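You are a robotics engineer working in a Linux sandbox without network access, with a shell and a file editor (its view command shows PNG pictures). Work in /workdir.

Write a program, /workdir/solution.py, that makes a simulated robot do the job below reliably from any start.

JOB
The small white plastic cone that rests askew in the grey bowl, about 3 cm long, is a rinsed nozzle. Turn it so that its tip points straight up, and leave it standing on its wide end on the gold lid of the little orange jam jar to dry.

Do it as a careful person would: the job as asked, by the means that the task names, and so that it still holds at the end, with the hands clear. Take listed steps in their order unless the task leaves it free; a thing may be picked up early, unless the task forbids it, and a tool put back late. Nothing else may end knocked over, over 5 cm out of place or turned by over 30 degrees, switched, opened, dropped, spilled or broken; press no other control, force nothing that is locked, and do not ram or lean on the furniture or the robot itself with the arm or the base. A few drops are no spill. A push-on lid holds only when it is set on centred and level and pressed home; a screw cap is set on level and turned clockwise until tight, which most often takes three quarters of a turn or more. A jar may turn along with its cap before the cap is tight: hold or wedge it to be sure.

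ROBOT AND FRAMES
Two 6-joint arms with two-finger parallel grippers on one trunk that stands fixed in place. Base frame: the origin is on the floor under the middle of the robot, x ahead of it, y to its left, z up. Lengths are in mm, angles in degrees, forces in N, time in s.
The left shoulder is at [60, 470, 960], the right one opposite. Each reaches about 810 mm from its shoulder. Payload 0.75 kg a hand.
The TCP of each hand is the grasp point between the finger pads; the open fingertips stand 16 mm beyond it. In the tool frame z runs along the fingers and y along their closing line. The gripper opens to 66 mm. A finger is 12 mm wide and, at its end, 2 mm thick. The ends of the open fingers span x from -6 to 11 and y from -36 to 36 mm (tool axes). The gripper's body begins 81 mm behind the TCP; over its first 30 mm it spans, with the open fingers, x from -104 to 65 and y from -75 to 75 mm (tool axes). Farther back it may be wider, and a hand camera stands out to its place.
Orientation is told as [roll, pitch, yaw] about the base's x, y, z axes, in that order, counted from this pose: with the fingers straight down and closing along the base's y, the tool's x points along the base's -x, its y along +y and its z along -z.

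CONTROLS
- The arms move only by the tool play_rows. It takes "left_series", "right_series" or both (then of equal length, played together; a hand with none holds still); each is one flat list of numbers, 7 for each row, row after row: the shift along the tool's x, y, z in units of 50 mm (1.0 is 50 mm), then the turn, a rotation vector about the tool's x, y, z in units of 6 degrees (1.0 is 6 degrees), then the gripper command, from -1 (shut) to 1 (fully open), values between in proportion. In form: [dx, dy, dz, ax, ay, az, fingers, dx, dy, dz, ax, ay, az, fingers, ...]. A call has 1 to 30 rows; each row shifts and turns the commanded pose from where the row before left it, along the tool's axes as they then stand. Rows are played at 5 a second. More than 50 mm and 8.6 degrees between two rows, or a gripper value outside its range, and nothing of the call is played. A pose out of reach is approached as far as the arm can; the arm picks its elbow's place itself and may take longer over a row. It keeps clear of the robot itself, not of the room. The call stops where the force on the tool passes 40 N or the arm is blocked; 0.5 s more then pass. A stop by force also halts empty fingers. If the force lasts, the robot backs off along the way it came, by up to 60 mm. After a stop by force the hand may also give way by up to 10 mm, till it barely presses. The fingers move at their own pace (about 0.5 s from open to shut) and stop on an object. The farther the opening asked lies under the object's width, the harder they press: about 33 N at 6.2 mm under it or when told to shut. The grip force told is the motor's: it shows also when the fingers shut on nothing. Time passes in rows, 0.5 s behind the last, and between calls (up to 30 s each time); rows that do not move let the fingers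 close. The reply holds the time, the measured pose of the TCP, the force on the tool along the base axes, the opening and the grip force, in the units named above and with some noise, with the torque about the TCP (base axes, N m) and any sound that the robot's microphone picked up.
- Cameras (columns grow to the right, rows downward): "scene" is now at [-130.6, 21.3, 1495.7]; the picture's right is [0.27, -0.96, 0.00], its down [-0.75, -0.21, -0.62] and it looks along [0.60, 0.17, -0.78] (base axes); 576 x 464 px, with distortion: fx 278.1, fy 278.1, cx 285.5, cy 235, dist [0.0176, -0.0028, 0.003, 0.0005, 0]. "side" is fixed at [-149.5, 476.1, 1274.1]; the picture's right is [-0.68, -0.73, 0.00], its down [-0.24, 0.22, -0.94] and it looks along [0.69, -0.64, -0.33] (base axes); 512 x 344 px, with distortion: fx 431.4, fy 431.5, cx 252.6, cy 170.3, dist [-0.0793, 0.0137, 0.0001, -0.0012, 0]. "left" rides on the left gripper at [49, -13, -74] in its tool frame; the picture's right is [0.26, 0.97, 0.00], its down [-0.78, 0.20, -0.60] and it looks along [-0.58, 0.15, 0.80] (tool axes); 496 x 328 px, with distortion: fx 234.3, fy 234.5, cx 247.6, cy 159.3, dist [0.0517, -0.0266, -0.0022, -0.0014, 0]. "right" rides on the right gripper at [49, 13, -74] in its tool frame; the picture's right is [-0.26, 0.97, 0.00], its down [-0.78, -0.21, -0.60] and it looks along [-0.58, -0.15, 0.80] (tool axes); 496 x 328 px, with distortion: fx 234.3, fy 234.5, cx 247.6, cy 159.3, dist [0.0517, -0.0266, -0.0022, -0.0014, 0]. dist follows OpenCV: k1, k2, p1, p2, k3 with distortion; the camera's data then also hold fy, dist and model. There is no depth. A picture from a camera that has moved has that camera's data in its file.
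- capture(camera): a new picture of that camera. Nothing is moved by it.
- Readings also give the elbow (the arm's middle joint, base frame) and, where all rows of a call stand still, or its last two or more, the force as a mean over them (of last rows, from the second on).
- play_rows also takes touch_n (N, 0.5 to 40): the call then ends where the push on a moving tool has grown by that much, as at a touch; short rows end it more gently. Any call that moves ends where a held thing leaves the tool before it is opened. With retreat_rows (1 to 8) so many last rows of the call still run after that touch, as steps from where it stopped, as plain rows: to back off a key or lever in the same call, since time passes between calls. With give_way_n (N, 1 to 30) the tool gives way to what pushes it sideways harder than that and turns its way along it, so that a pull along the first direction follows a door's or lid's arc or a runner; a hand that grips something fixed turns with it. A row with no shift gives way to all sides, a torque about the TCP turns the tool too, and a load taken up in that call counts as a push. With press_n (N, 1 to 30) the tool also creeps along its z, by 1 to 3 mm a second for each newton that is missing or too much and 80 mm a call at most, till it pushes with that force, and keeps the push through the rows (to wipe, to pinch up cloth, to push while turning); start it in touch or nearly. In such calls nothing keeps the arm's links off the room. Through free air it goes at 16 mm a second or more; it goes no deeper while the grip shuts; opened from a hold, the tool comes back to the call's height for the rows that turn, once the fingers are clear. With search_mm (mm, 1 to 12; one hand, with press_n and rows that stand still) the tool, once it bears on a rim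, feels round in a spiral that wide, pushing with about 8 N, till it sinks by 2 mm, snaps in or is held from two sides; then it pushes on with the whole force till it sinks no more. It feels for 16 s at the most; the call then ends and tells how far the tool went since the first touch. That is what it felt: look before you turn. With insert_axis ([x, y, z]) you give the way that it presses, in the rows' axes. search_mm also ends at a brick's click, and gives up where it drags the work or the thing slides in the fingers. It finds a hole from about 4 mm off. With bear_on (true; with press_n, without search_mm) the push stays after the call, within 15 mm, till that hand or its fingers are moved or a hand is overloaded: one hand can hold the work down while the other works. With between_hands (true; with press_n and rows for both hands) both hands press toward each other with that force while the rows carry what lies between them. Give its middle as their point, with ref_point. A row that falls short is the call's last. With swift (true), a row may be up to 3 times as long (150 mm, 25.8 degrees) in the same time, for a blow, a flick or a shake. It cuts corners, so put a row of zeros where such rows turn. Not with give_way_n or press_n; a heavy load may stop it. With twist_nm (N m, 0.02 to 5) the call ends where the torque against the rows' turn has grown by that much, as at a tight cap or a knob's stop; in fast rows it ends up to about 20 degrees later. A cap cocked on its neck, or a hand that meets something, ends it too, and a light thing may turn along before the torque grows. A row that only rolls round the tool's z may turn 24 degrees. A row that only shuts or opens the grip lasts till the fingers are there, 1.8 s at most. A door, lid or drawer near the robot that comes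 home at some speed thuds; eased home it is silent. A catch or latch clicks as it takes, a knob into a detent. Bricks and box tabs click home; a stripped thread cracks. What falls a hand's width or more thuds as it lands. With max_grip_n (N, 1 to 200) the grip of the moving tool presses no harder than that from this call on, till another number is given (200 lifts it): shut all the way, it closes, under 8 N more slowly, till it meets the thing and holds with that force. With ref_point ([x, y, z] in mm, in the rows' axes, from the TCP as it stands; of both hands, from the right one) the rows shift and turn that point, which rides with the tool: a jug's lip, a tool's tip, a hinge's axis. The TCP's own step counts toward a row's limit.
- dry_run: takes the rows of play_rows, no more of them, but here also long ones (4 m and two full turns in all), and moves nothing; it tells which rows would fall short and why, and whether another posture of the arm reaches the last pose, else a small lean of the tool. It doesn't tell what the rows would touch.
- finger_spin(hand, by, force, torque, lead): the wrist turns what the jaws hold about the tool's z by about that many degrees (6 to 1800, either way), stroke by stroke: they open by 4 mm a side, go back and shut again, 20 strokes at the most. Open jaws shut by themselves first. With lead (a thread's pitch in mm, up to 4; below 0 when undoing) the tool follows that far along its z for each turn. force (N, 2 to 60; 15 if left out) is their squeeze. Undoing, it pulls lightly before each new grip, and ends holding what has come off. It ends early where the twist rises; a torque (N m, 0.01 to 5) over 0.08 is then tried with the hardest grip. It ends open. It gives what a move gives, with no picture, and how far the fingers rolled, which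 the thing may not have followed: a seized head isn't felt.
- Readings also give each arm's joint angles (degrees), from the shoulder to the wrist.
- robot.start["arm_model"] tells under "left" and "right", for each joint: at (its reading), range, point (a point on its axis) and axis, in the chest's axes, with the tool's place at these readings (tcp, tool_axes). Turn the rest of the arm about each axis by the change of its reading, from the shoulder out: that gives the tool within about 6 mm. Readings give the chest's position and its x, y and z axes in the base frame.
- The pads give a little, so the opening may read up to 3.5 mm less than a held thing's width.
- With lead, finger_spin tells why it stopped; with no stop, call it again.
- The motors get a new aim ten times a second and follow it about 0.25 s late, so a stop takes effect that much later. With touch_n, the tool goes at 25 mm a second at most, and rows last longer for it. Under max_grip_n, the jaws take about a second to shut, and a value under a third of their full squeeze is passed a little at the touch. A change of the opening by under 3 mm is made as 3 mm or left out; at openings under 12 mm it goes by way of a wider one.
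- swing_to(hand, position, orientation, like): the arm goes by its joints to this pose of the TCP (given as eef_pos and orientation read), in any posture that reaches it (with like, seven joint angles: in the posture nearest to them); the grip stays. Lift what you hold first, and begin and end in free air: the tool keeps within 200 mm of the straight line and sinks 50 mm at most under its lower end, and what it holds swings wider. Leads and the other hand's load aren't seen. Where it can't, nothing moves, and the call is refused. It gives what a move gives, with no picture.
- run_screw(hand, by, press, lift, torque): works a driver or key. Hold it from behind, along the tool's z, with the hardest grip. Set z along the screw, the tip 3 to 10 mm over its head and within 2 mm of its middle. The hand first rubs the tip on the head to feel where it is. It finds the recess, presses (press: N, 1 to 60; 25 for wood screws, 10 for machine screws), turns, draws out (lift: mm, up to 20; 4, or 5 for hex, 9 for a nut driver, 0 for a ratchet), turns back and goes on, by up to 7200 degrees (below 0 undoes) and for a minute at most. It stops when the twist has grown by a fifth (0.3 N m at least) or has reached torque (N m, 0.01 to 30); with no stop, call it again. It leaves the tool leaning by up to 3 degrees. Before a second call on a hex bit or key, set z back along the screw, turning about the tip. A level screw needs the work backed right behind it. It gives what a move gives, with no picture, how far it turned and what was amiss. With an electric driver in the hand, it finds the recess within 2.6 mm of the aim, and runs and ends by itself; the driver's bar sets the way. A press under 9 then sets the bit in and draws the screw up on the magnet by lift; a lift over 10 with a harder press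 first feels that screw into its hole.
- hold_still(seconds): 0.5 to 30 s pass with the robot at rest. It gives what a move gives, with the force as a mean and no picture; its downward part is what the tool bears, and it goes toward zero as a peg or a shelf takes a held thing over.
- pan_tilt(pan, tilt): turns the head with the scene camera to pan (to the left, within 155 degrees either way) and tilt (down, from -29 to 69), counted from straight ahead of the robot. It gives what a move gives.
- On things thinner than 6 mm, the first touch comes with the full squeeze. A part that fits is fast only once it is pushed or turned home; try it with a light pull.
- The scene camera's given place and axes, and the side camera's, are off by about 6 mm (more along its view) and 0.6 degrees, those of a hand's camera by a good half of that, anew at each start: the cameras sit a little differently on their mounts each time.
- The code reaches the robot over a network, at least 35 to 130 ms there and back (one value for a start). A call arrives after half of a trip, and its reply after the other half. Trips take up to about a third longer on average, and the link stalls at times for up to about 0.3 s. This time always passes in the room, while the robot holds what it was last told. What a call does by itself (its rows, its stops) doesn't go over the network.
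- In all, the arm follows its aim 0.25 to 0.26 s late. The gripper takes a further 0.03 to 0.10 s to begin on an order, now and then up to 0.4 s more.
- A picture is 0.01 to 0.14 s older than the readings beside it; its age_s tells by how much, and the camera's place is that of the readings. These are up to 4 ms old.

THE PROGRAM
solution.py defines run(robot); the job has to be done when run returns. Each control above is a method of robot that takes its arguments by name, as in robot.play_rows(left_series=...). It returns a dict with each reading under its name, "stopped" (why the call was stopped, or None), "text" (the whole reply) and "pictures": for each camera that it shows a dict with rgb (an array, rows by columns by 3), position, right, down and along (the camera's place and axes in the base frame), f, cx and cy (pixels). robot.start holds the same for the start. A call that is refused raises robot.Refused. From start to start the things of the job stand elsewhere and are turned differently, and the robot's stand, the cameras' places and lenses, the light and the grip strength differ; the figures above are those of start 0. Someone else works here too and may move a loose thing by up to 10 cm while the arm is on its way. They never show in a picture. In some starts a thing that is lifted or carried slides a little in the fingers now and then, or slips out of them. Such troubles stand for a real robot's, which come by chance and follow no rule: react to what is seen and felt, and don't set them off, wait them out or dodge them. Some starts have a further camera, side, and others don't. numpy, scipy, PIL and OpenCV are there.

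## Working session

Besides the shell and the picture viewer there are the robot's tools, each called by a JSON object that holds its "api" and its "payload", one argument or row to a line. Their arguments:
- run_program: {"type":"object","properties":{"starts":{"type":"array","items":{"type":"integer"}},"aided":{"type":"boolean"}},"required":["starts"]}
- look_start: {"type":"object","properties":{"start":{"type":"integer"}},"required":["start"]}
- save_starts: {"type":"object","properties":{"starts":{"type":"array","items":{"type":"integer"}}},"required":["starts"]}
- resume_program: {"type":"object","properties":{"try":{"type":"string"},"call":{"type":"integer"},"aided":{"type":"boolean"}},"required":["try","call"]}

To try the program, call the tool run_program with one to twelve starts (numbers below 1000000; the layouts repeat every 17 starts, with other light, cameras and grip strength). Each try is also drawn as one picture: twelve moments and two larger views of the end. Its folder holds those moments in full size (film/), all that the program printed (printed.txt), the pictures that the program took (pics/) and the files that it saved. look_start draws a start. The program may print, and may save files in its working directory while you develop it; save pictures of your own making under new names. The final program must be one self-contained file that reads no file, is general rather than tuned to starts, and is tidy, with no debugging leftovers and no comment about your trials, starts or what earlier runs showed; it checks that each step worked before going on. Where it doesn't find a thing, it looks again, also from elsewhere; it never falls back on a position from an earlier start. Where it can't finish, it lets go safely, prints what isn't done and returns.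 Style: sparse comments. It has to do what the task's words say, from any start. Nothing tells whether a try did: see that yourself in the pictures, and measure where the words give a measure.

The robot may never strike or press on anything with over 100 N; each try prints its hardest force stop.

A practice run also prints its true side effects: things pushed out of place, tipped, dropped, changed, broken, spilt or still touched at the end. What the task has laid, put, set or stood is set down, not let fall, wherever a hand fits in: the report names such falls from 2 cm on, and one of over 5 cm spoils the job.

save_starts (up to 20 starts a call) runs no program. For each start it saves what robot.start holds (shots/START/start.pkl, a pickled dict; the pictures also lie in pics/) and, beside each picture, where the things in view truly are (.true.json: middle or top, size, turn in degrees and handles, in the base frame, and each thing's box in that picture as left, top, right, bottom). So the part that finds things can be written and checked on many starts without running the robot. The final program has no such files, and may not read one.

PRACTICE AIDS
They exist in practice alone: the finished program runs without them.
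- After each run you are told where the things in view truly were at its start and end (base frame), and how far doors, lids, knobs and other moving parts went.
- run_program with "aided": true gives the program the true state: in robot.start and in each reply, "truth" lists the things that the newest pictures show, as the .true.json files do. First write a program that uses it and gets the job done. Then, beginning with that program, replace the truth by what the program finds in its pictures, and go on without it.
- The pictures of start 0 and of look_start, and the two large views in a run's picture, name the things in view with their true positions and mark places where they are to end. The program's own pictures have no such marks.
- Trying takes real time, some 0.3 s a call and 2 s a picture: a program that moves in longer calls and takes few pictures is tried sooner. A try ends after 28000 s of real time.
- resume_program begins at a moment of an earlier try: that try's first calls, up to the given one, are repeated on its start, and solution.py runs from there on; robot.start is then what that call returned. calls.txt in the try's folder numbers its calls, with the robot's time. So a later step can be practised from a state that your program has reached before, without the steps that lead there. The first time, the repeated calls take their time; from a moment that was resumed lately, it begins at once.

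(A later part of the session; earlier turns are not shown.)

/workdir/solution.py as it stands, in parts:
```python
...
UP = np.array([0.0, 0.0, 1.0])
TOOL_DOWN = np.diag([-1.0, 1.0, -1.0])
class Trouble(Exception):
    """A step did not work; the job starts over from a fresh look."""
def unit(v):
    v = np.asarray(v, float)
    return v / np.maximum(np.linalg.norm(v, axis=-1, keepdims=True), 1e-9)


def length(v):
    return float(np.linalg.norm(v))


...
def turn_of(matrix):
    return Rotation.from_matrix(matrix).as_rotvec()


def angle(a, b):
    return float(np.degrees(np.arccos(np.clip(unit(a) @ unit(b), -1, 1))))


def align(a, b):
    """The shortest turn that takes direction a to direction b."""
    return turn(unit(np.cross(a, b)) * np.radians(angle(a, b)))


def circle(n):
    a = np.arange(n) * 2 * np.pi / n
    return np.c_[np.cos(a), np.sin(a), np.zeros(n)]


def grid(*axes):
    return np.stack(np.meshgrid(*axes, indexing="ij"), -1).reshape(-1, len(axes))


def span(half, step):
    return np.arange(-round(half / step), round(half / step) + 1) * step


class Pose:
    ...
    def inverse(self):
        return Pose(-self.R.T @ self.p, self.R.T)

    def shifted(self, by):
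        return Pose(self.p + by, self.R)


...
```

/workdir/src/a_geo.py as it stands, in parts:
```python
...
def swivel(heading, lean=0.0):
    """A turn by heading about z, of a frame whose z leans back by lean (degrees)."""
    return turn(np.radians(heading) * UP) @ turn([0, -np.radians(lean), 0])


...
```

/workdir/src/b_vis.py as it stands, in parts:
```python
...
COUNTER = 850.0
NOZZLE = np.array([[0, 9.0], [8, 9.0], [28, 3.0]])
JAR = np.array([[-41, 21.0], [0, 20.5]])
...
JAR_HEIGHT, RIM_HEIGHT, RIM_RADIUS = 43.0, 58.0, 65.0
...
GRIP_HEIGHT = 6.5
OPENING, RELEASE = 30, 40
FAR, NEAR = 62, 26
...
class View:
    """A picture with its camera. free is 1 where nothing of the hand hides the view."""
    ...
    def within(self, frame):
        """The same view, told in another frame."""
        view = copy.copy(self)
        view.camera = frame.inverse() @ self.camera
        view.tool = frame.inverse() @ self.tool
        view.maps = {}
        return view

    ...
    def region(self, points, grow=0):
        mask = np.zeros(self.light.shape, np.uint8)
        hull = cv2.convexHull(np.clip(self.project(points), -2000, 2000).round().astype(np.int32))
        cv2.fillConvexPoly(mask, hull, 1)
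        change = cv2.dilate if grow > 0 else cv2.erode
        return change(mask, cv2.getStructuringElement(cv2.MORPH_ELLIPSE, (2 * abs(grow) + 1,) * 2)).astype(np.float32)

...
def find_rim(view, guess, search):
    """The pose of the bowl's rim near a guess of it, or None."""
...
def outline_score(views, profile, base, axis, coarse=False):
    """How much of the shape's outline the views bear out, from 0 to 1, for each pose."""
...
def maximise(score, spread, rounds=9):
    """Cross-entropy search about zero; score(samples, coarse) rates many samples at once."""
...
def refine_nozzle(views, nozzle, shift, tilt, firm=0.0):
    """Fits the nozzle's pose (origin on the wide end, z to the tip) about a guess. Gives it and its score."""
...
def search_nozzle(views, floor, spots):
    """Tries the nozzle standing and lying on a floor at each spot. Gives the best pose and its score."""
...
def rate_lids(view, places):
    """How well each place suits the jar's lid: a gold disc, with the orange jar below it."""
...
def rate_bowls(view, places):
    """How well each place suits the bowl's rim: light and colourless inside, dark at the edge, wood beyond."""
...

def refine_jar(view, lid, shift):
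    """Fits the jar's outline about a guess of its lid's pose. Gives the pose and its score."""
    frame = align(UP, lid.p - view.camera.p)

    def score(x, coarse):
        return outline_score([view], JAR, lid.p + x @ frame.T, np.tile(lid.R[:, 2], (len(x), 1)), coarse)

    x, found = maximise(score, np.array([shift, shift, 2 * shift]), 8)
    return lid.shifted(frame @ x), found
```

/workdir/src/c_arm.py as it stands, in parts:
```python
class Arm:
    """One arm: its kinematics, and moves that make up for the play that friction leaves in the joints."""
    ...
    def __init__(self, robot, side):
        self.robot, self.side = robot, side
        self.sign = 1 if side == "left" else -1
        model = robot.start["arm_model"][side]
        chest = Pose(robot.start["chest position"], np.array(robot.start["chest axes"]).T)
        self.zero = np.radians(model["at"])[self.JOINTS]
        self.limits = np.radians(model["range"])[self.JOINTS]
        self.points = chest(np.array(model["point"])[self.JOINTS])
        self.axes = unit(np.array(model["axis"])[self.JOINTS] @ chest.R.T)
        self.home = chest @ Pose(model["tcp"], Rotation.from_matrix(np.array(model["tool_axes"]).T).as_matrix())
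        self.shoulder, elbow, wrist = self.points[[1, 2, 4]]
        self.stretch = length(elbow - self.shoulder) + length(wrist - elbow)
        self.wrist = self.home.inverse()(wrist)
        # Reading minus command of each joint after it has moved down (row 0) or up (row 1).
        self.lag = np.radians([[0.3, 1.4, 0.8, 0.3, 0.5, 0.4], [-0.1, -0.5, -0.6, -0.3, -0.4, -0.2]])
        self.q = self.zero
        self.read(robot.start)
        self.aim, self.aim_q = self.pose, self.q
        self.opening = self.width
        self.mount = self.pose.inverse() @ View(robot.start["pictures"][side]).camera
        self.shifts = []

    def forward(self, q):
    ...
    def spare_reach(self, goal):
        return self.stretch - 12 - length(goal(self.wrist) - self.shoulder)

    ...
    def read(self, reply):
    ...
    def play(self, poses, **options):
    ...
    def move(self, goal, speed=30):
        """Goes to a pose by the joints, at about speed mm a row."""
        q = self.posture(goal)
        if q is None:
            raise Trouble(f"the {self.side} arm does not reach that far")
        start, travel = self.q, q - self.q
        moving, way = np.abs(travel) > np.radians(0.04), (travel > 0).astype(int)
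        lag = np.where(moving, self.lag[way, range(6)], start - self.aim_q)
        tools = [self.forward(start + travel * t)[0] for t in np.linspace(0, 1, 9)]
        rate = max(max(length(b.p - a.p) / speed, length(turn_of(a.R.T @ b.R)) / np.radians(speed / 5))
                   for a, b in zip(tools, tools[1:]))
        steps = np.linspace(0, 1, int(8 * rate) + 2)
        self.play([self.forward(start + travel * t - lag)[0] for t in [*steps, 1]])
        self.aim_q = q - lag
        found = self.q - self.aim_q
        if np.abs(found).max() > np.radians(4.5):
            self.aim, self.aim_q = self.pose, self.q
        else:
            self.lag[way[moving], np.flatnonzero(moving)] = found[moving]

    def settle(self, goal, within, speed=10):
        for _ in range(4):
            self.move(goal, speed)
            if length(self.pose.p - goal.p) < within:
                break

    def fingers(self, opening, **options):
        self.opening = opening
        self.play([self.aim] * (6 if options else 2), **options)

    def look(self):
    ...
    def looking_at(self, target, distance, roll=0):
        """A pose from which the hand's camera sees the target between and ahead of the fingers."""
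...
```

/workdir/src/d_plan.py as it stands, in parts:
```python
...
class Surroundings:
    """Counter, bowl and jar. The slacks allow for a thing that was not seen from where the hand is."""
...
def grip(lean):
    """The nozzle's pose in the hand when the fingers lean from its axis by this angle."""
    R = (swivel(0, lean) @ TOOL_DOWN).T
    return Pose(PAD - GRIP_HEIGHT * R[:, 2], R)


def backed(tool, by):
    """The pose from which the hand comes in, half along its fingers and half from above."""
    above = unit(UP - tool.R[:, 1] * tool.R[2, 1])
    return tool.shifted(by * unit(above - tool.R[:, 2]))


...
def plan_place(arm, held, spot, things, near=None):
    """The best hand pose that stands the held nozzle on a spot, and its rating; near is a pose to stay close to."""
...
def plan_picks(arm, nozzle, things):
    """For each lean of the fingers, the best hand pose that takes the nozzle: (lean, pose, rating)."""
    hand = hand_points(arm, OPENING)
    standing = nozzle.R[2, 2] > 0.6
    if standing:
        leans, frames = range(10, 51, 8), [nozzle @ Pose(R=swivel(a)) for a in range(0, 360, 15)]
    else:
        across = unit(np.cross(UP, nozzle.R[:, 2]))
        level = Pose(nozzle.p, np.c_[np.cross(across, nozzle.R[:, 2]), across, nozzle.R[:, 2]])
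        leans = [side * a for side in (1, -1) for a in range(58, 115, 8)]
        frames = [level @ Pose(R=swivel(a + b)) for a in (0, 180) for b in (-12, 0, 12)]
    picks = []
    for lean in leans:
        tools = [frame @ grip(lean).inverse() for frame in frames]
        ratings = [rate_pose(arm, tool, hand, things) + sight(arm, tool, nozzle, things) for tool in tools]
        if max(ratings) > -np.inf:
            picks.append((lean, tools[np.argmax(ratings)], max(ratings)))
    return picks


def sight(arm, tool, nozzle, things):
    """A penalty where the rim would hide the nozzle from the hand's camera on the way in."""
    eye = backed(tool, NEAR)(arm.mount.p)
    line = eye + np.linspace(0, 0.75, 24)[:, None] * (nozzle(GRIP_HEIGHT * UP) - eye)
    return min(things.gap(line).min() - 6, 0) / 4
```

View /workdir/pics/m.png

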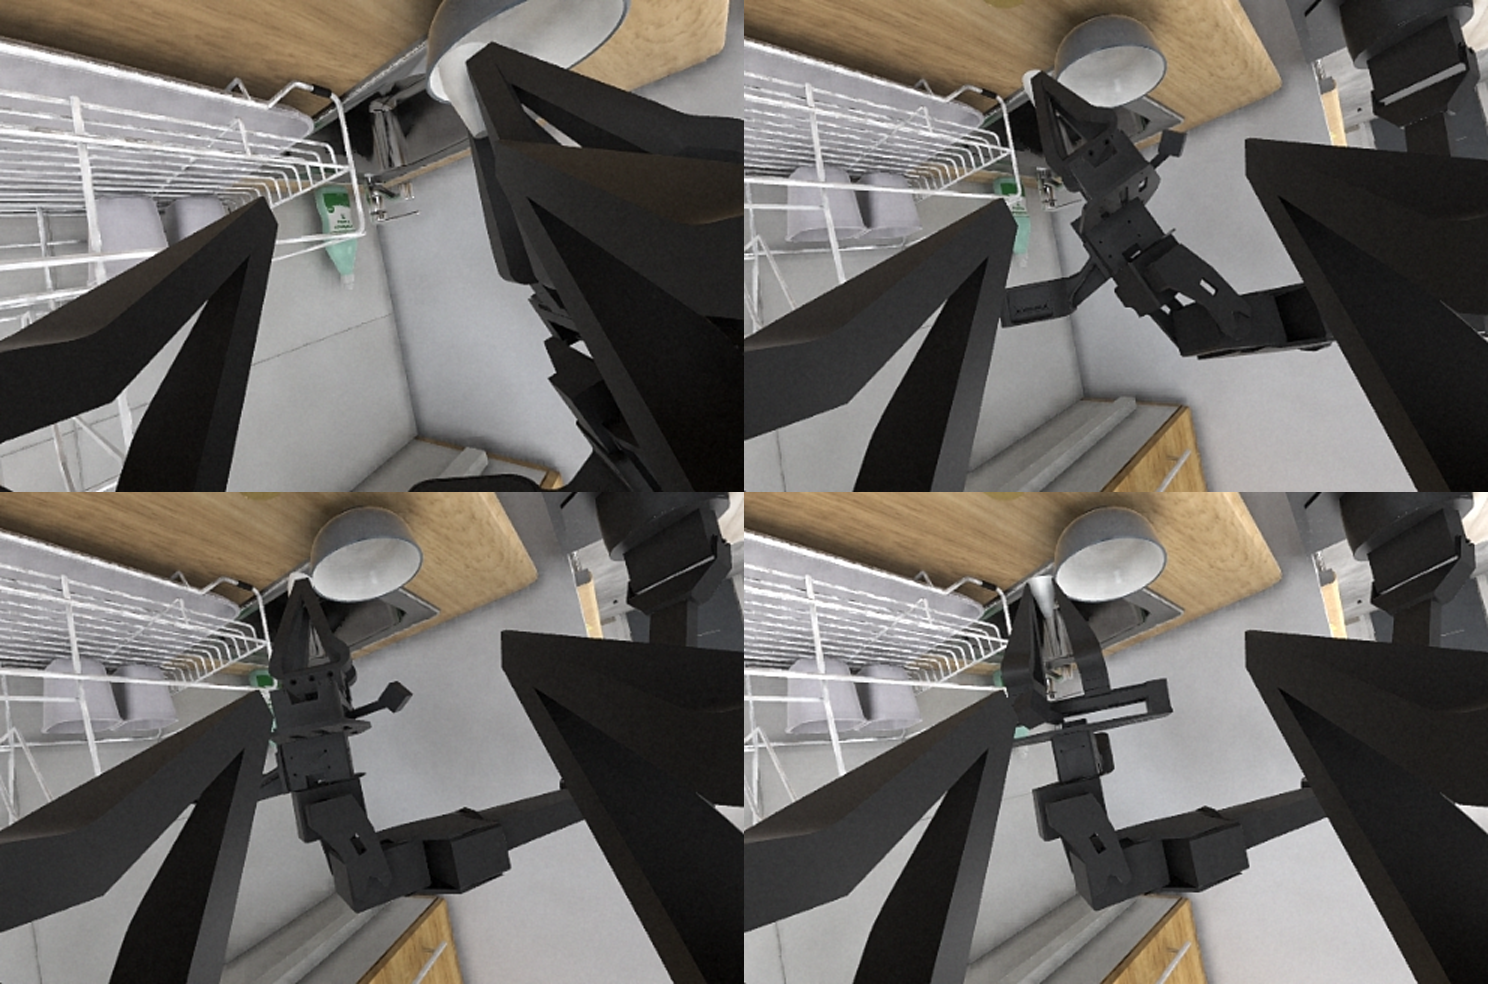

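```bash
cd /workdir && python - <<'E'
p='src/b_vis.py'; s=open(p).read()
s=s.replace("OPENING, RELEASE = 30, 40","OPENING, RELEASE = 28, 40")
i=s.index("def refine_jar")
s=s[:i]+'''def refine_along(view, profile, pose, across, along, tilt=0.1, firm=0.0):
    """Fits a shape in one view, with its own spreads across and along the line of sight. Gives pose and score."""
    frame = align(UP, pose.p - view.camera.p)
    spread = np.r_[across, across, along, np.radians([tilt, tilt])]

    def poses(x):
        return pose.p + x[:, :3] @ frame.T, unit(np.c_[x[:, 3:], np.ones(len(x))]) @ pose.R.T

    def score(x, coarse):
        return outline_score([view], profile, *poses(x), coarse) - firm * np.sum((x / spread) ** 2, 1)

    base, axis = poses(maximise(score, spread)[0][None])
    return Pose(base[0], align(pose.R[:, 2], axis[0]) @ pose.R), float(outline_score([view], profile, base, axis)[0])


def peaks(places, ratings, least, count, apart=50):
    """The best rated places that lie apart from each other."""
    found, ratings = [], ratings.copy()
    while len(found) < count and ratings.max() > least:
        found.append(places[ratings.argmax()])
        ratings[np.linalg.norm(places - found[-1], axis=1) < apart] = -np.inf
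    return found


def body_points(profile):
    return np.vstack([circle(16) * radius + height * UP for height, radius in profile])
'''
open(p,'w').write(s)
p='src/d_plan.py'; s=open(p).read()
s=s.replace("range(10, 51, 8), [nozzle @ Pose(R=swivel(a)) for a in range(0, 360, 15)]","range(8, 49, 5), [nozzle @ Pose(R=swivel(a)) for a in range(0, 360, 10)]")
open(p,'w').write(s)
p='src/c_arm.py'; s=open(p).read()
s=s.replace('''        self.play([self.forward(start + travel * t - lag)[0] for t in [*steps, 1]])
''','''        poses = [self.forward(start + travel * t - lag)[0] for t in steps]
        level = np.linspace(poses[0].p[2], poses[-1].p[2], len(poses))
        self.play([pose.shifted(max(z - pose.p[2], 0) * UP) for pose, z in zip(poses, level)] + poses[-1:])
''')
s=s.replace('''    def settle(self''','''    def raised(self, pose, height):
        """The pose, lifted to a height at least and drawn in as far as the arm's reach then asks."""
        pose = pose.shifted(max(height - pose.p[2], 0) * UP)
        inward = unit((self.shoulder - pose(self.wrist)) * [1, 1, 0])
        return pose.shifted(1.3 * max(3 - self.spare_reach(pose), 0) * inward)

    def travel(self, goal, height, speed=30):
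        """Crosses over to a pose at a height, if it is not close by."""
        if length((goal.p - self.pose.p)[:2]) > 30 or length(turn_of(goal.R @ self.pose.R.T)) > 0.4:
            if self.pose.p[2] < height - 8:
                self.move(self.raised(self.pose, height), 15)
            if goal.p[2] < height - 8:
                self.move(self.raised(goal, height), speed)
        self.move(goal, speed)

    def settle(self''')
open(p,'w').write(s)
E
cat > src/e_job.py <<'E'


class Job:
    def __init__(self, robot):
        self.robot = robot
        self.arms = [Arm(robot, "left"), Arm(robot, "right")]
        self.rim = self.lid = self.held = None

    def park(self, arm):
        arm.travel(Pose([330, 450 * arm.sign, 1120], TOOL_DOWN), SAFE_HEIGHT)

    def overview(self):
        return View(self.robot.capture(camera="scene")["pictures"]["scene"])

    def find_things(self):
        view = self.overview()
        places = grid(np.arange(230, 700, 4), span(600, 4), [COUNTER + RIM_HEIGHT])
        ratings = rate_bowls(view, places)
        self.rim = Pose(peaks(places, ratings, 0.2, 1)[0])
        note("bowl", self.rim.p, ratings.max(), ratings[np.linalg.norm(places - self.rim.p, axis=1) > 60].max())
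        places = grid(np.arange(200, 700, 4), span(600, 4), [COUNTER + JAR_HEIGHT])
        ratings = rate_lids(view, places)
        self.lid = Pose(peaks(places, ratings, 0.1, 1)[0])
        note("lid", self.lid.p, ratings.max(), ratings[np.linalg.norm(places - self.lid.p, axis=1) > 60].max())

    def see_rim(self, view, search):
        """Updates the rim's pose, and gives the part of the view that shows the bowl's inside."""
        rim = find_rim(view, self.rim, search)
        if rim is None:
            raise Trouble("the bowl is not where it was")
        note("rim", rim.p - self.rim.p, np.degrees(turn_of(rim.R))[:2])
        self.rim = rim
        return self.inside_bowl(view)

    def inside_bowl(self, view):
        view = view.within(self.rim)
        view.free = view.free * view.region(circle(40) * RIM_RADIUS, -4)
        return view

    def search_bowl(self, arm):
        views = []
        for roll in (-38, 38, 0):
            arm.travel(arm.looking_at(self.rim.p - 28 * UP, 190, roll), SAFE_HEIGHT)
            views.append(self.see_rim(arm.look(), 30 if views else 44))
        spots = grid(span(44, 2), span(44, 2))
        nozzle, score = search_nozzle(views, bowl_floor, spots[np.linalg.norm(spots, axis=1) < 44])
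        each = [outline_score([view], NOZZLE, nozzle.p[None], nozzle.R[None, :, 2])[0] for view in views]
        note("nozzle", nozzle.p, np.degrees(nozzle.R[:, 2]), score, np.array(each), arm.shifts)
        if min(each) < 0.35:
            raise Trouble("the nozzle does not show in the bowl")
        return nozzle

    def choose_grip(self, arm, nozzle, things):
        there = Surroundings(self.lid.shifted(-JAR_HEIGHT * UP), self.rim, self.lid, 12, 0)
        choices = [(rating + max(plan_place(arm, grip(lean), self.lid, there)[1], -12), lean, rating)
                   + (tool,) for lean, tool, rating in plan_picks(arm, nozzle, things)]
        if not choices:
            raise Trouble("the fingers find no way to the nozzle")
        note("grips", [(c[1], round(c[2], 1), round(c[0] - c[2], 1)) for c in choices])
        _, lean, _, tool = max(choices, key=lambda choice: choice[0])
        return lean, tool

    def take_from_bowl(self, arm, nozzle):
        things = Surroundings(self.rim @ Pose(-RIM_HEIGHT * UP), self.rim, self.lid, 0, 12)
        lean, tool = self.choose_grip(arm, self.rim @ nozzle, things)
        grasp = self.rim.inverse() @ tool
        arm.fingers(OPENING)
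        for i in range(5):
            arm.travel(backed(self.rim @ grasp, FAR), CARRY_HEIGHT, 20)
            was = self.rim
            view = self.see_rim(arm.look(), 22)
            seen, score = refine_along(view, NOZZLE, nozzle, 1.5, 0.5, 1, 0.005)
            note("far", seen.p - nozzle.p, score)
            if score < 0.35 or length(seen.p - nozzle.p) > 4:
                raise Trouble("the nozzle has moved")
            if i and length(self.rim.p - was.p) < 2.5:
                break
        else:
            raise Trouble("the bowl does not stand still")
        grasp = grasp.shifted(seen.p - nozzle.p)
        nozzle = nozzle.shifted(seen.p - nozzle.p)
        arm.move(backed(self.rim @ grasp, NEAR), 12)
        seen, score = refine_along(self.inside_bowl(arm.look()), NOZZLE, nozzle, 1.5, 0.3, 1, 0.005)
        note("near", seen.p - nozzle.p, score)
        if score < 0.3 or length(seen.p - nozzle.p) > 4:
            raise Trouble("the nozzle has moved")
        self.close_on(arm, self.rim @ grasp.shifted(seen.p - nozzle.p), lean)

    def close_on(self, arm, tool, lean):
        arm.move(backed(tool, 8), 8)
        arm.settle(tool, 1.5, 5)
        note("at grasp", tool.R.T @ (arm.pose.p - tool.p), dbg(arm))
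        arm.fingers(0, max_grip_n=GRIP_FORCE)
        note("width", arm.width, dbg(arm))
        self.held = grip(lean)
        self.check_width(arm)
        arm.move(arm.raised(backed(tool, 25), CARRY_HEIGHT), 15)

    def check_width(self, arm):
        if not 6 < arm.width < 21:
            self.held = None
            raise Trouble("the nozzle is not between the fingers")

    def look_holding(self, arm):
        """Takes a picture, updates how the nozzle sits in the hand, and masks it."""
        self.check_width(arm)
        view = arm.look()
        held, score = refine_nozzle([view.within(view.tool)], self.held, (2, 0.3, 2), (6, 1.5), 0.01)
        note("held", held.p, np.degrees(np.arctan2(-held.R[:2, 2], -held.R[2, 2])), score, arm.width, "was", self.held.p)
        self.held = held
        view.free = view.free * (1 - view.region((view.tool @ held)(body_points(NOZZLE)), 3))
        return view

    def see_lid(self, view):
        places = self.lid.p + grid(span(120, 3), span(120, 3), [-9, 0, 9])
        ratings = rate_lids(view, places)
        lid, score = refine_along(view, JAR, Pose(places[ratings.argmax()], self.lid.R), 3, 6, 1.5, 0.005)
        note("see lid", lid.p - self.lid.p, np.degrees(lid.R[:2, 2]), ratings.max(), score)
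        if ratings.max() < 0.17 or score < 0.33:
            return False
        self.lid = lid
        return True

    def find_lid_again(self, arm):
        for back in (0, 90):
            if back:
                arm.move(arm.raised(backed(arm.pose, back), 0), 20)
                if self.see_lid(self.look_holding(arm)):
                    return
            view = self.overview()
            places = self.lid.p * [1, 1, 0] + grid(span(140, 4), span(140, 4), [COUNTER + JAR_HEIGHT])
            ratings = rate_lids(view, places)
            note("scene lid", places[ratings.argmax()], ratings.max())
            for place in peaks(places, ratings, 0.19, 1):
                self.lid = Pose(place)
                return
        raise Trouble("the jar does not show")

    def stand_on_lid(self, arm):
        tool, back = None, FAR - 12
        self.look_holding(arm)
        for _ in range(14):
            things = Surroundings(self.lid @ Pose(-JAR_HEIGHT * UP), self.rim, self.lid, 12, 0)
            tool, rating = plan_place(arm, self.held, self.lid, things, tool)
            note("place", back, rating, angle(tool.R @ self.held.R[:, 2], self.lid.R[:, 2]), arm.spare_reach(tool))
            if rating == -np.inf:
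                raise Trouble("the jar is out of reach")
            if back == 0:
                break
            arm.travel(backed(tool, back), CARRY_HEIGHT, 20)
            was = self.lid
            if not self.see_lid(self.look_holding(arm)):
                self.find_lid_again(arm)
                back = FAR - 12
            elif length(self.lid.p - was.p) > 5:
                back = FAR - 12
            else:
                back = 16 if back > 16 else 0
        else:
            raise Trouble("the jar does not stand still")
        arm.move(tool.shifted(3 * UP), 6)
        note("above", arm.pose.p - tool.p, dbg(arm))
        arm.move(tool.shifted(-2 * UP), 4)
        note("down", arm.pose.p - tool.p, dbg(arm))
        self.see_lid(self.look_holding(arm))
        note("base over lid", self.lid.inverse()((arm.pose @ self.held).p))
        arm.fingers(RELEASE)
        note("open", dbg(arm))
        self.held = None
        arm.move(backed(tool, 20), 8)
        arm.move(backed(tool, FAR), 15)

    def stands_on_lid(self, arm):
        view = arm.look()
        self.see_lid(view)
        spots = grid(span(20, 2), span(20, 2))
        nozzle, score = search_nozzle([view.within(self.lid)], flat_floor, spots)
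        note("stands", nozzle.p, np.degrees(nozzle.R[:, 2]), score)
        return True

    def attempt(self):
        for arm in self.arms:
            self.park(arm)
        self.find_things()
        arm = min(self.arms, key=lambda a: max(length((self.rim.p - a.shoulder)[:2]) + 40,
                                               length((self.lid.p - a.shoulder)[:2])))
        arm.fingers(66)
        self.take_from_bowl(arm, self.search_bowl(arm))
        self.stand_on_lid(arm)
        done = self.stands_on_lid(arm)
        self.park(arm)
        return done


def flat_floor(xy):
    return np.c_[xy, np.zeros(len(xy))], np.tile(UP, (len(xy), 1))


SAFE_HEIGHT, CARRY_HEIGHT, GRIP_FORCE = 985, 955, 12


def run(robot):
    job = Job(robot)
    for _ in range(3):
        try:
            if job.attempt():
                return
        except Trouble as trouble:
            print(trouble)
            if job.held is not None:
                return
E
cat > src/z_dev.py <<'E'


import pickle, traceback
np.set_printoptions(precision=2, suppress=True, linewidth=200)
_R = [None]


def _fmt(x):
    return "%.2f" % x if isinstance(x, (float, np.floating)) else x


def note(*a):
    _R[0].notes.append(" ".join(str(_fmt(x)) for x in ("[%d]" % len(_R[0].log),) + a))


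def dbg(arm):
    if "truth" not in _R[0].start:
        return ""
    T = {t["name"]: t for t in _R[0].robot.capture(camera=arm.side)["truth"]}
    return [(T[n]["centre"], T[n].get("tilt")) for n in ("sealant nozzle", "apricot jam jar", "bowl") if n in T]


class Logged:
    def __init__(self, robot):
        self.robot, self.start, self.Refused, self.log, self.notes = robot, robot.start, robot.Refused, [], []

    def __getattr__(self, name):
        def call(**kw):
            r = getattr(self.robot, name)(**kw)
            self.log.append((name, kw, r))
            if r.get("stopped"):
                note("STOPPED", r["text"][:400])
            return r
        return call


_run = run


def run(robot):
    _R[0] = r = Logged(robot)
    try:
        _run(r)
    except Exception:
        traceback.print_exc()
    pickle.dump((r.start, r.log), open("log.pkl", "wb"))
    open("notes.txt", "w").write("\n".join(r.notes) + "\n")
E
cat > build.sh <<'E'
#!/bin/bash
cd /workdir; cat src/[a-z]_*.py > solution.py; python -c "import ast;ast.parse(open('solution.py').read())"
E
chmod +x build.sh; ./build.sh
```

```text
(no output)
```

{"api": "run_program", "payload": {
  "starts": [2,3,7,15],
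  "aided": true
}}

```text
start 2: the program ran to its end; ended at 66 s after 48 calls; force stops 0; side effects: none; picture: runs/005_start2/film.png
truly, at the start (base frame, mm): sealant nozzle middle [416.0, 202.0, 873.0], turned 179.0 degrees; apricot jam jar middle [394.0, 55.0, 872.0], turned 174.0 degrees; bowl middle [410.0, 227.0, 880.0], turned 180.0 degrees; hob power key middle [416.0, -308.0, 856.0], slid to -0.0 (shut 0.0, open 2.0); back ring key middle [416.0, -363.0, 856.0], slid to -0.0 (shut 0.0, open 2.0)
truly, at the end (base frame, mm): sealant nozzle middle [394.0, 54.0, 907.0], turned 172.0 degrees; apricot jam jar middle [394.0, 55.0, 872.0], turned 174.0 degrees; hob minus key middle [416.0, -473.0, 856.0], slid to -0.0 (shut 0.0, open 2.0); front ring key middle [416.0, -418.0, 856.0], slid to -0.0 (shut 0.0, open 2.0); hob plus key middle [416.0, -528.0, 856.0], slid to -0.0 (shut 0.0, open 2.0); back ring key middle [416.0, -363.0, 856.0], slid to -0.0 (shut 0.0, open 2.0); hob power key middle [416.0, -308.0, 856.0], slid to -0.0 (shut 0.0, open 2.0); bowl middle [410.0, 226.0, 880.0], turned -179.0 degrees; cutlery drawer middle [488.0, -377.0, 712.0], slid to 0.0 (shut 0.0, open 350.0)
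truly, parts that move: hob power key slides from 0 (shut) to 2 (open) mm: -0 at the start, -0 to -0 on the way, -0 at the end; back ring key slides from 0 (shut) to 2 (open) mm: -0 at the start, -0 to -0 on the way, -0 at the end; hob minus key slides from 0 (shut) to 2 (open) mm: -0 at the start, -0 to -0 on the way, -0 at the end; front ring key slides from 0 (shut) to 2 (open) mm: -0 at the start, -0 to -0 on the way, -0 at the end; hob plus key slides from 0 (shut) to 2 (open) mm: -0 at the start, -0 to -0 on the way, -0 at the end; cutlery drawer slides from 0 (shut) to 350 (open) mm: 0 at the start, 0 to 0 on the way, 0 at the end; tap spout turns from -28 (shut) to 28 (open) degrees: 0 at the start, 0 to 0 on the way, 0 at the end

start 3: the program ran to its end; ended at 82 s after 50 calls; force stops 0; side effects: none; picture: runs/005_start3/film.png
truly, at the start (base frame, mm): sealant nozzle middle [466.0, -114.0, 873.0], turned 179.0 degrees; apricot jam jar middle [501.0, -196.0, 872.0], turned 157.0 degrees; back ring key middle [466.0, -363.0, 856.0], slid to -0.0 (shut 0.0, open 2.0); front ring key middle [466.0, -418.0, 856.0], slid to -0.0 (shut 0.0, open 2.0); hob power key middle [466.0, -308.0, 856.0], slid to -0.0 (shut 0.0, open 2.0); hob minus key middle [466.0, -473.0, 856.0], slid to -0.0 (shut 0.0, open 2.0); bowl middle [460.0, -89.0, 880.0], turned -180.0 degrees; hob plus key middle [466.0, -528.0, 856.0], slid to -0.0 (shut 0.0, open 2.0); cutlery drawer middle [538.0, -377.0, 712.0], slid to 0.0 (shut 0.0, open 350.0)
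truly, at the end (base frame, mm): sealant nozzle middle [506.0, -195.0, 907.0], turned -177.0 degrees; apricot jam jar middle [501.0, -196.0, 872.0], turned 157.0 degrees; hob minus key middle [466.0, -473.0, 856.0], slid to -0.0 (shut 0.0, open 2.0); front ring key middle [466.0, -418.0, 856.0], slid to -0.0 (shut 0.0, open 2.0); hob plus key middle [466.0, -528.0, 856.0], slid to -0.0 (shut 0.0, open 2.0); back ring key middle [466.0, -363.0, 856.0], slid to -0.0 (shut 0.0, open 2.0); hob power key middle [466.0, -308.0, 856.0], slid to -0.0 (shut 0.0, open 2.0)
truly, parts that move: back ring key slides from 0 (shut) to 2 (open) mm: -0 at the start, -0 to -0 on the way, -0 at the end; front ring key slides from 0 (shut) to 2 (open) mm: -0 at the start, -0 to -0 on the way, -0 at the end; hob power key slides from 0 (shut) to 2 (open) mm: -0 at the start, -0 to -0 on the way, -0 at the end; hob minus key slides from 0 (shut) to 2 (open) mm: -0 at the start, -0 to -0 on the way, -0 at the end; hob plus key slides from 0 (shut) to 2 (open) mm: -0 at the start, -0 to -0 on the way, -0 at the end; cutlery drawer slides from 0 (shut) to 350 (open) mm: 0 at the start, 0 to 0 on the way, 0 at the end; right sink cupboard door turns from 0 (shut) to 100 (open) degrees: 0 at the start, 0 to 0 on the way, 0 at the end

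start 7: the program ran to its end; ended at 72 s after 47 calls; force stops 0; side effects: none; picture: runs/005_start7/film.png
truly, at the start (base frame, mm): sealant nozzle middle [416.0, 38.0, 873.0], turned 179.0 degrees; apricot jam jar middle [349.0, -80.0, 872.0], turned 45.0 degrees; bowl middle [410.0, 63.0, 880.0], turned -180.0 degrees; hob power key middle [416.0, -258.0, 856.0], slid to -0.0 (shut 0.0, open 2.0); back ring key middle [416.0, -313.0, 856.0], slid to -0.0 (shut 0.0, open 2.0); front ring key middle [416.0, -368.0, 856.0], slid to -0.0 (shut 0.0, open 2.0); hob minus key middle [416.0, -423.0, 856.0], slid to -0.0 (shut 0.0, open 2.0); hob plus key middle [416.0, -478.0, 856.0], slid to -0.0 (shut 0.0, open 2.0)
truly, at the end (base frame, mm): sealant nozzle middle [351.0, -80.0, 907.0], turned 160.0 degrees; apricot jam jar middle [349.0, -80.0, 872.0], turned 45.0 degrees; hob plus key middle [416.0, -478.0, 856.0], slid to -0.0 (shut 0.0, open 2.0); hob minus key middle [416.0, -423.0, 856.0], slid to -0.0 (shut 0.0, open 2.0); front ring key middle [416.0, -368.0, 856.0], slid to -0.0 (shut 0.0, open 2.0); back ring key middle [416.0, -313.0, 856.0], slid to -0.0 (shut 0.0, open 2.0); hob power key middle [416.0, -258.0, 856.0], slid to -0.0 (shut 0.0, open 2.0)
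truly, parts that move: hob power key slides from 0 (shut) to 2 (open) mm: -0 at the start, -0 to -0 on the way, -0 at the end; back ring key slides from 0 (shut) to 2 (open) mm: -0 at the start, -0 to -0 on the way, -0 at the end; front ring key slides from 0 (shut) to 2 (open) mm: -0 at the start, -0 to -0 on the way, -0 at the end; hob minus key slides from 0 (shut) to 2 (open) mm: -0 at the start, -0 to -0 on the way, -0 at the end; hob plus key slides from 0 (shut) to 2 (open) mm: -0 at the start, -0 to -0 on the way, -0 at the end; cutlery drawer slides from 0 (shut) to 350 (open) mm: 0 at the start, 0 to 0 on the way, 0 at the end; right sink cupboard door turns from 0 (shut) to 100 (open) degrees: 0 at the start, 0 to 0 on the way, 0 at the end

start 15: the program ran to its end; ended at 68 s after 46 calls; force stops 0; side effects: none; picture: runs/005_start15/film.png
truly, at the start (base frame, mm): sealant nozzle middle [366.0, 192.0, 873.0], turned 179.0 degrees; apricot jam jar middle [346.0, 56.0, 872.0], turned 144.0 degrees; bowl middle [360.0, 217.0, 880.0], turned 180.0 degrees; tap spout middle [715.0, 473.0, 902.0], turned to 0.0 degrees (shut -28.0, open 28.0); hob power key middle [366.0, -308.0, 856.0], slid to -0.0 (shut 0.0, open 2.0); kitchen tap middle [756.0, 513.0, 943.0], turned to -0.0 degrees (shut 0.0, open 28.0); back ring key middle [366.0, -363.0, 856.0], slid to -0.0 (shut 0.0, open 2.0); dish rack middle [703.0, -12.0, 988.0], turned -90.0 degrees; cutlery cup middle [788.0, 100.0, 948.0], turned -90.0 degrees; washing-up liquid middle [852.0, 458.0, 963.0], turned -90.0 degrees
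truly, at the end (base frame, mm): sealant nozzle middle [347.0, 56.0, 907.0], turned 167.0 degrees; apricot jam jar middle [346.0, 56.0, 872.0], turned 144.0 degrees; hob minus key middle [366.0, -473.0, 856.0], slid to -0.0 (shut 0.0, open 2.0); front ring key middle [366.0, -418.0, 856.0], slid to -0.0 (shut 0.0, open 2.0); hob plus key middle [366.0, -528.0, 856.0], slid to -0.0 (shut 0.0, open 2.0); back ring key middle [366.0, -363.0, 856.0], slid to -0.0 (shut 0.0, open 2.0); hob power key middle [366.0, -308.0, 856.0], slid to -0.0 (shut 0.0, open 2.0); bowl middle [360.0, 217.0, 880.0], turned -180.0 degrees; cutlery drawer middle [438.0, -377.0, 712.0], slid to 0.0 (shut 0.0, open 350.0)
truly, parts that move: tap spout turns from -28 (shut) to 28 (open) degrees: 0 at the start, 0 to 0 on the way, 0 at the end; hob power key slides from 0 (shut) to 2 (open) mm: -0 at the start, -0 to -0 on the way, -0 at the end; kitchen tap turns from 0 (shut) to 28 (open) degrees: -0 at the start, -0 to -0 on the way, -0 at the end; back ring key slides from 0 (shut) to 2 (open) mm: -0 at the start, -0 to -0 on the way, -0 at the end; front ring key slides from 0 (shut) to 2 (open) mm: -0 at the start, -0 to -0 on the way, -0 at the end; cutlery drawer slides from 0 (shut) to 350 (open) mm: 0 at the start, 0 to 0 on the way, 0 at the end; hob minus key slides from 0 (shut) to 2 (open) mm: -0 at the start, -0 to -0 on the way, -0 at the end; hob plus key slides from 0 (shut) to 2 (open) mm: -0 at the start, -0 to -0 on the way, -0 at the end
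```

```bash
cd /workdir && for s in 2 3 7 15; do echo == $s; cut -c1-230 runs/005_start$s/notes.txt; done
```

```text
== 2
[3] bowl [402. 224. 908.] 0.42 0.20
[3] lid [388.  52. 893.] 0.30 0.18
[6] rim [11.14  2.45 -1.24] [-0.12  0.21]
[9] rim [-1.35  4.33 -0.12] [0.02 0.37]
[12] rim [ 0.11 -3.7  -0.42] [-0.05  0.36]
[12] nozzle [  7.48 -28.61 -48.22] [-6.64 14.19 55.11] 0.73 [0.78 0.7  0.72] [array([-0.07, -2.13,  0.33])]
[12] grips [(8, np.float64(3.8), np.float64(4.1)), (13, np.float64(3.5), np.float64(6.4)), (18, np.float64(-2.1), np.float64(6.3)), (23, np.float64(-9.2), np.float64(6.4))]
[16] rim [-0.14  1.56  0.99] [-0.09  0.37]
[16] far [-0.27 -0.02  0.02] 0.79
[18] rim [-0.2  -0.29  0.1 ] [-0.06  0.4 ]
[18] far [-0.24 -0.06  0.05] 0.77
[20] near [0.11 0.23 0.17] 0.64
[25] at grasp [-0.52 -0.98 -0.39] [([416.0, 201.0, 873.0], 12), ([394.0, 55.0, 872.0], 0), ([410.0, 225.0, 881.0], 3)]
[26] width 17.00 [([416.0, 202.0, 873.0], 16), ([394.0, 55.0, 872.0], 0), ([410.0, 226.0, 880.0], 0)]
[28] held [ 4.94 -0.09 18.97] [15.9  -1.02] 0.36 17.00 was [ 4.46  0.   19.83]
[28] place 50 5.62 0.00 76.73
[30] held [ 4.92  0.06 18.87] [15.17 -0.53] 0.42 17.00 was [ 4.94 -0.09 18.97]
[30] see lid [ 9.5   4.28 -2.1 ] [ 1.01 -0.17] 0.37 0.63
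[30] place 50 5.82 0.00 71.36
[32] held [ 4.91  0.09 18.94] [15.3  -0.57] 0.41 17.00 was [ 4.92  0.06 18.87]
[32] see lid [-0.33  0.49 -0.97] [0.58 0.84] 0.36 0.69
[32] place 16 5.92 0.00 76.36
[34] held [ 4.91  0.07 18.98] [15.48 -0.68] 0.43 17.00 was [ 4.91  0.09 18.94]
[34] see lid [-1.67 -0.45  2.95] [ 0.98 -0.22] 0.36 0.63
[34] place 0 5.90 0.00 72.37
[35] above [-0.86 -1.68  2.82] [([393.0, 53.0, 910.0], 1), ([394.0, 55.0, 872.0], 0), ([410.0, 226.0, 880.0], 0)]
[36] down [ 0.34 -0.88  0.22] [([394.0, 54.0, 907.0], 0), ([394.0, 55.0, 872.0], 0), ([410.0, 226.0, 880.0], 0)]
[37] held [ 4.87  0.09 19.05] [15.72 -0.78] 0.42 17.00 was [ 4.91  0.07 18.98]
[37] see lid [ 2.24  0.07 -1.86] [ 0.99 -0.03] 0.39 0.59
[37] base over lid [-1.86 -1.11  2.  ]
[38] open [([394.0, 54.0, 907.0], 0), ([394.0, 55.0, 872.0], 0), ([410.0, 226.0, 880.0], 0)]
[41] see lid [-1.65 -0.33  0.68] [-0.59 -0.45] 0.18 0.65
[41] stands [-0.12 -0.87  1.58] [ 1.36  0.74 57.27] 0.82
== 3
[3] bowl [470. -88. 908.] 0.44 0.20
[3] lid [ 504. -192.  893.] 0.28 0.17
[7] rim [-6.72 -4.7  -2.9 ] [-2.3  -0.41]
[11] rim [-0.96  0.9  -1.35] [-2.37 -0.65]
[15] rim [ 0.92 -0.84  1.  ] [-2.51 -0.6 ]
[15] nozzle [  7.09 -28.74 -48.2 ] [-5.89 13.85 55.28] 0.75 [0.75 0.74 0.78] [array([-1.51, -1.32, -2.87]), array([-1.51, -1.32, -2.88]), array([-1.51, -1.31, -2.88])]
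[15] grips [(8, np.float64(2.3), np.float64(2.7)), (13, np.float64(2.3), np.float64(3.1)), (18, np.float64(-2.4), np.float64(2.8))]
[18] rim [0.59 2.74 2.28] [-2.13 -0.94]
[18] far [-0.1  -0.06  0.  ] 0.81
[20] rim [ 0.11  0.23 -0.09] [-2.14 -0.95]
[20] far [-0.32 -0.06 -0.08] 0.80
[22] near [-0.25  1.4   0.01] 0.69
[27] at grasp [-0.46 -0.62 -0.24] [([467.0, -116.0, 873.0], 12), ([501.0, -196.0, 872.0], 0), ([460.0, -91.0, 882.0], 3)]
[28] width 17.00 [([467.0, -115.0, 873.0], 16), ([501.0, -196.0, 872.0], 0), ([460.0, -90.0, 880.0], 0)]
[30] held [ 4.71  0.05 21.66] [13.94  0.42] 0.53 17.00 was [ 4.46  0.   19.83]
[30] place 50 3.16 0.00 57.82
[32] held [ 4.81  0.06 21.6 ] [14.3   0.46] 0.55 17.00 was [ 4.71  0.05 21.66]
[32] see lid [  0.66 -10.14  -3.48] [0.56 0.93] 0.37 0.66
[32] place 50 4.65 0.00 96.79
[34] held [ 4.68 -0.   22.26] [14.66  0.44] 0.52 17.00 was [ 4.81  0.06 21.6 ]
[34] see lid [-1.31  3.43  0.22] [0.32 2.12] 0.37 0.60
[34] place 16 5.52 0.00 95.83
[36] held [ 4.68 -0.04 22.27] [14.7   0.46] 0.50 17.00 was [ 4.68 -0.   22.26]
[36] see lid [ 1.13  2.04 -2.42] [1.22 2.43] 0.37 0.56
[36] place 0 2.58 0.00 92.17
[37] above [-0.44 -0.03  2.93] [([503.0, -196.0, 907.0], 0), ([501.0, -196.0, 872.0], 0), ([460.0, -90.0, 880.0], 0)]
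[38] down [2.16 1.37 3.13] [([506.0, -195.0, 907.0], 0), ([501.0, -196.0, 872.0], 0), ([460.0, -90.0, 880.0], 0)]
[39] held [ 4.74  0.03 22.17] [15.91  0.89] 0.50 17.00 was [ 4.68 -0.04 22.27]
[39] see lid [-0.55  1.37 -1.64] [1.51 1.26] 0.37 0.60
[39] base over lid [2.68 0.03 4.93]
[40] open [([506.0, -195.0, 907.0], 0), ([501.0, -196.0, 872.0], 0), ([460.0, -90.0, 880.0], 0)]
[43] see lid [-1.54 -4.16  3.64] [0.91 1.4 ] 0.21 0.58
[43] stands [4.09 1.01 2.89] [-0.83  0.66 57.29] 0.83
== 7
[3] bowl [410.  68. 908.] 0.45 0.25
[3] lid [348. -76. 893.] 0.32 0.16
[6] rim [ 3.13 -3.58 -3.93] [0.99 0.6 ]
[9] rim [1.71 4.68 0.71] [0.91 0.66]
[13] rim [-0.31 -2.4  -0.71] [0.88 0.63]
[13] nozzle [  7.02 -28.69 -48.57] [-5.71 14.08 55.24] 0.71 [0.72 0.68 0.72] []
[13] grips [(8, np.float64(3.1), np.float64(-1.9)), (13, np.float64(3.0), np.float64(0.7)), (18, np.float64(-3.8), np.float64(3.4))]
[17] rim [-1.51  0.41  2.1 ] [0.96 0.49]
[17] far [-0.21 -0.2   0.08] 0.78
[19] rim [-0.23  0.02  0.04] [0.92 0.53]
[19] far [-0.12 -0.07  0.1 ] 0.77
[21] near [-0.02 -0.75  0.23] 0.61
[26] at grasp [-0.26  0.58 -1.02] [([416.0, 38.0, 873.0], 15), ([349.0, -80.0, 872.0], 0), ([410.0, 63.0, 880.0], 0)]
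[27] width 17.80 [([418.0, 38.0, 871.0], 0), ([349.0, -80.0, 872.0], 0), ([410.0, 62.0, 880.0], 0)]
[29] held [ 4.77 -0.14 18.36] [ 9.   -1.75] 0.33 17.80 was [ 4.46  0.   19.83]
[29] place 50 -1.77 12.00 18.25
[31] held [ 5.33 -0.18 17.82] [ 9.14 -2.67] 0.33 17.80 was [ 4.77 -0.14 18.36]
[31] see lid [ 4.45  0.86 -1.46] [-1.01 -0.45] 0.37 0.63
[31] place 16 -2.49 12.00 15.61
[33] held [ 5.2  -0.14 17.32] [ 6.85 -2.99] 0.35 17.80 was [ 5.33 -0.18 17.82]
[33] see lid [ 0.01 -0.47  0.76] [-1.06 -0.63] 0.37 0.58
[33] place 0 -4.27 18.00 25.24
[34] above [-0.2  -0.85  2.68] [([348.0, -82.0, 909.0], 16), ([349.0, -80.0, 872.0], 0), ([410.0, 62.0, 880.0], 0)]
[35] down [ 0.5  -0.75  1.78] [([350.0, -82.0, 909.0], 12), ([349.0, -80.0, 872.0], 0), ([410.0, 62.0, 880.0], 0)]
[36] held [ 5.49 -0.15 17.04] [ 5.48 -3.24] 0.29 17.40 was [ 5.2  -0.14 17.32]
[36] see lid [-0.54 -0.26  2.1 ] [-1.17 -0.49] 0.37 0.58
[36] base over lid [ 0.82 -0.41  2.58]
[37] open [([351.0, -80.0, 907.0], 0), ([349.0, -80.0, 872.0], 0), ([410.0, 62.0, 880.0], 0)]
[40] see lid [ 1.97  0.28 -4.74] [-1.35 -0.97] 0.20 0.50
[40] stands [0.17 1.39 3.61] [ 1.53 -0.57 57.27] 0.80
== 15
[3] bowl [358. 200. 908.] 0.44 0.21
[3] lid [340.  44. 893.] 0.30 0.17
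[6] rim [ 4.3  19.56 -2.75] [1.14 0.16]
[9] rim [0.5  2.   0.72] [ 0.84 -0.25]
[13] rim [ 0.39 -0.95 -0.54] [0.9  0.09]
[13] nozzle [  8.39 -28.49 -48.51] [-6.14 14.14 55.18] 0.74 [0.78 0.69 0.73] [array([-1.93,  0.11,  0.29]), array([-1.96,  0.16,  0.38]), array([-1.97,  0.16,  0.4 ])]
[13] grips [(8, np.float64(3.7), np.float64(4.1)), (13, np.float64(2.6), np.float64(6.4)), (18, np.float64(-2.0), np.float64(6.3))]
[17] rim [-1.5  -2.08  0.68] [-0.24  0.44]
[17] far [-0.43 -0.14 -0.02] 0.80
[19] rim [-0.1   0.02 -0.04] [-0.2   0.42]
[19] far [-0.29 -0.08 -0.06] 0.80
[21] near [-0.09  0.18  0.03] 0.64
[23] at grasp [-0.59  0.21 -1.11] [([366.0, 192.0, 873.0], 15), ([346.0, 56.0, 872.0], 0), ([360.0, 217.0, 880.0], 0)]
[24] width 17.00 [([366.0, 192.0, 873.0], 14), ([346.0, 56.0, 872.0], 0), ([360.0, 217.0, 880.0], 0)]
[26] held [ 5.28  0.19 20.31] [13.87  1.17] 0.44 17.00 was [ 4.46  0.   19.83]
[26] place 50 6.35 0.00 97.16
[28] held [ 5.39  0.28 20.49] [14.33  1.47] 0.44 17.00 was [ 5.28  0.19 20.31]
[28] see lid [10.68 14.98 -6.55] [ 0.07 -0.49] 0.37 0.62
[28] place 50 6.27 0.00 105.32
[30] held [ 5.42  0.29 20.59] [14.63  1.51] 0.46 17.00 was [ 5.39  0.28 20.49]
[30] see lid [ 0.37 -1.37  1.43] [0.33 0.77] 0.37 0.65
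[30] place 16 6.30 0.00 107.83
[32] held [ 5.98  0.15 21.04] [16.92  0.86] 0.46 17.00 was [ 5.42  0.29 20.59]
[32] see lid [-1.29  0.06  2.02] [0.3 0.8] 0.35 0.63
[32] place 0 6.22 0.00 112.04
[33] above [-0.31  0.78  1.64] [([346.0, 57.0, 909.0], 3), ([346.0, 56.0, 872.0], 0), ([360.0, 217.0, 880.0], 0)]
[34] down [-0.01 -0.12 -1.16] [([347.0, 56.0, 907.0], 0), ([346.0, 56.0, 872.0], 0), ([360.0, 217.0, 880.0], 0)]
[35] held [ 5.62  0.18 19.48] [19.25  0.62] 0.44 17.20 was [ 5.98  0.15 21.04]
[35] see lid [ 0.42 -0.03 -0.32] [ 0.43 -0.24] 0.36 0.59
[35] base over lid [-0.45 -0.06  0.75]
[36] open [([347.0, 56.0, 907.0], 0), ([346.0, 56.0, 872.0], 0), ([360.0, 217.0, 880.0], 0)]
[39] see lid [-1.2  -0.24  0.83] [-0.02  0.27] 0.18 0.57
[39] stands [0.12 0.42 2.79] [-0.82 -0.29 57.29] 0.83
```

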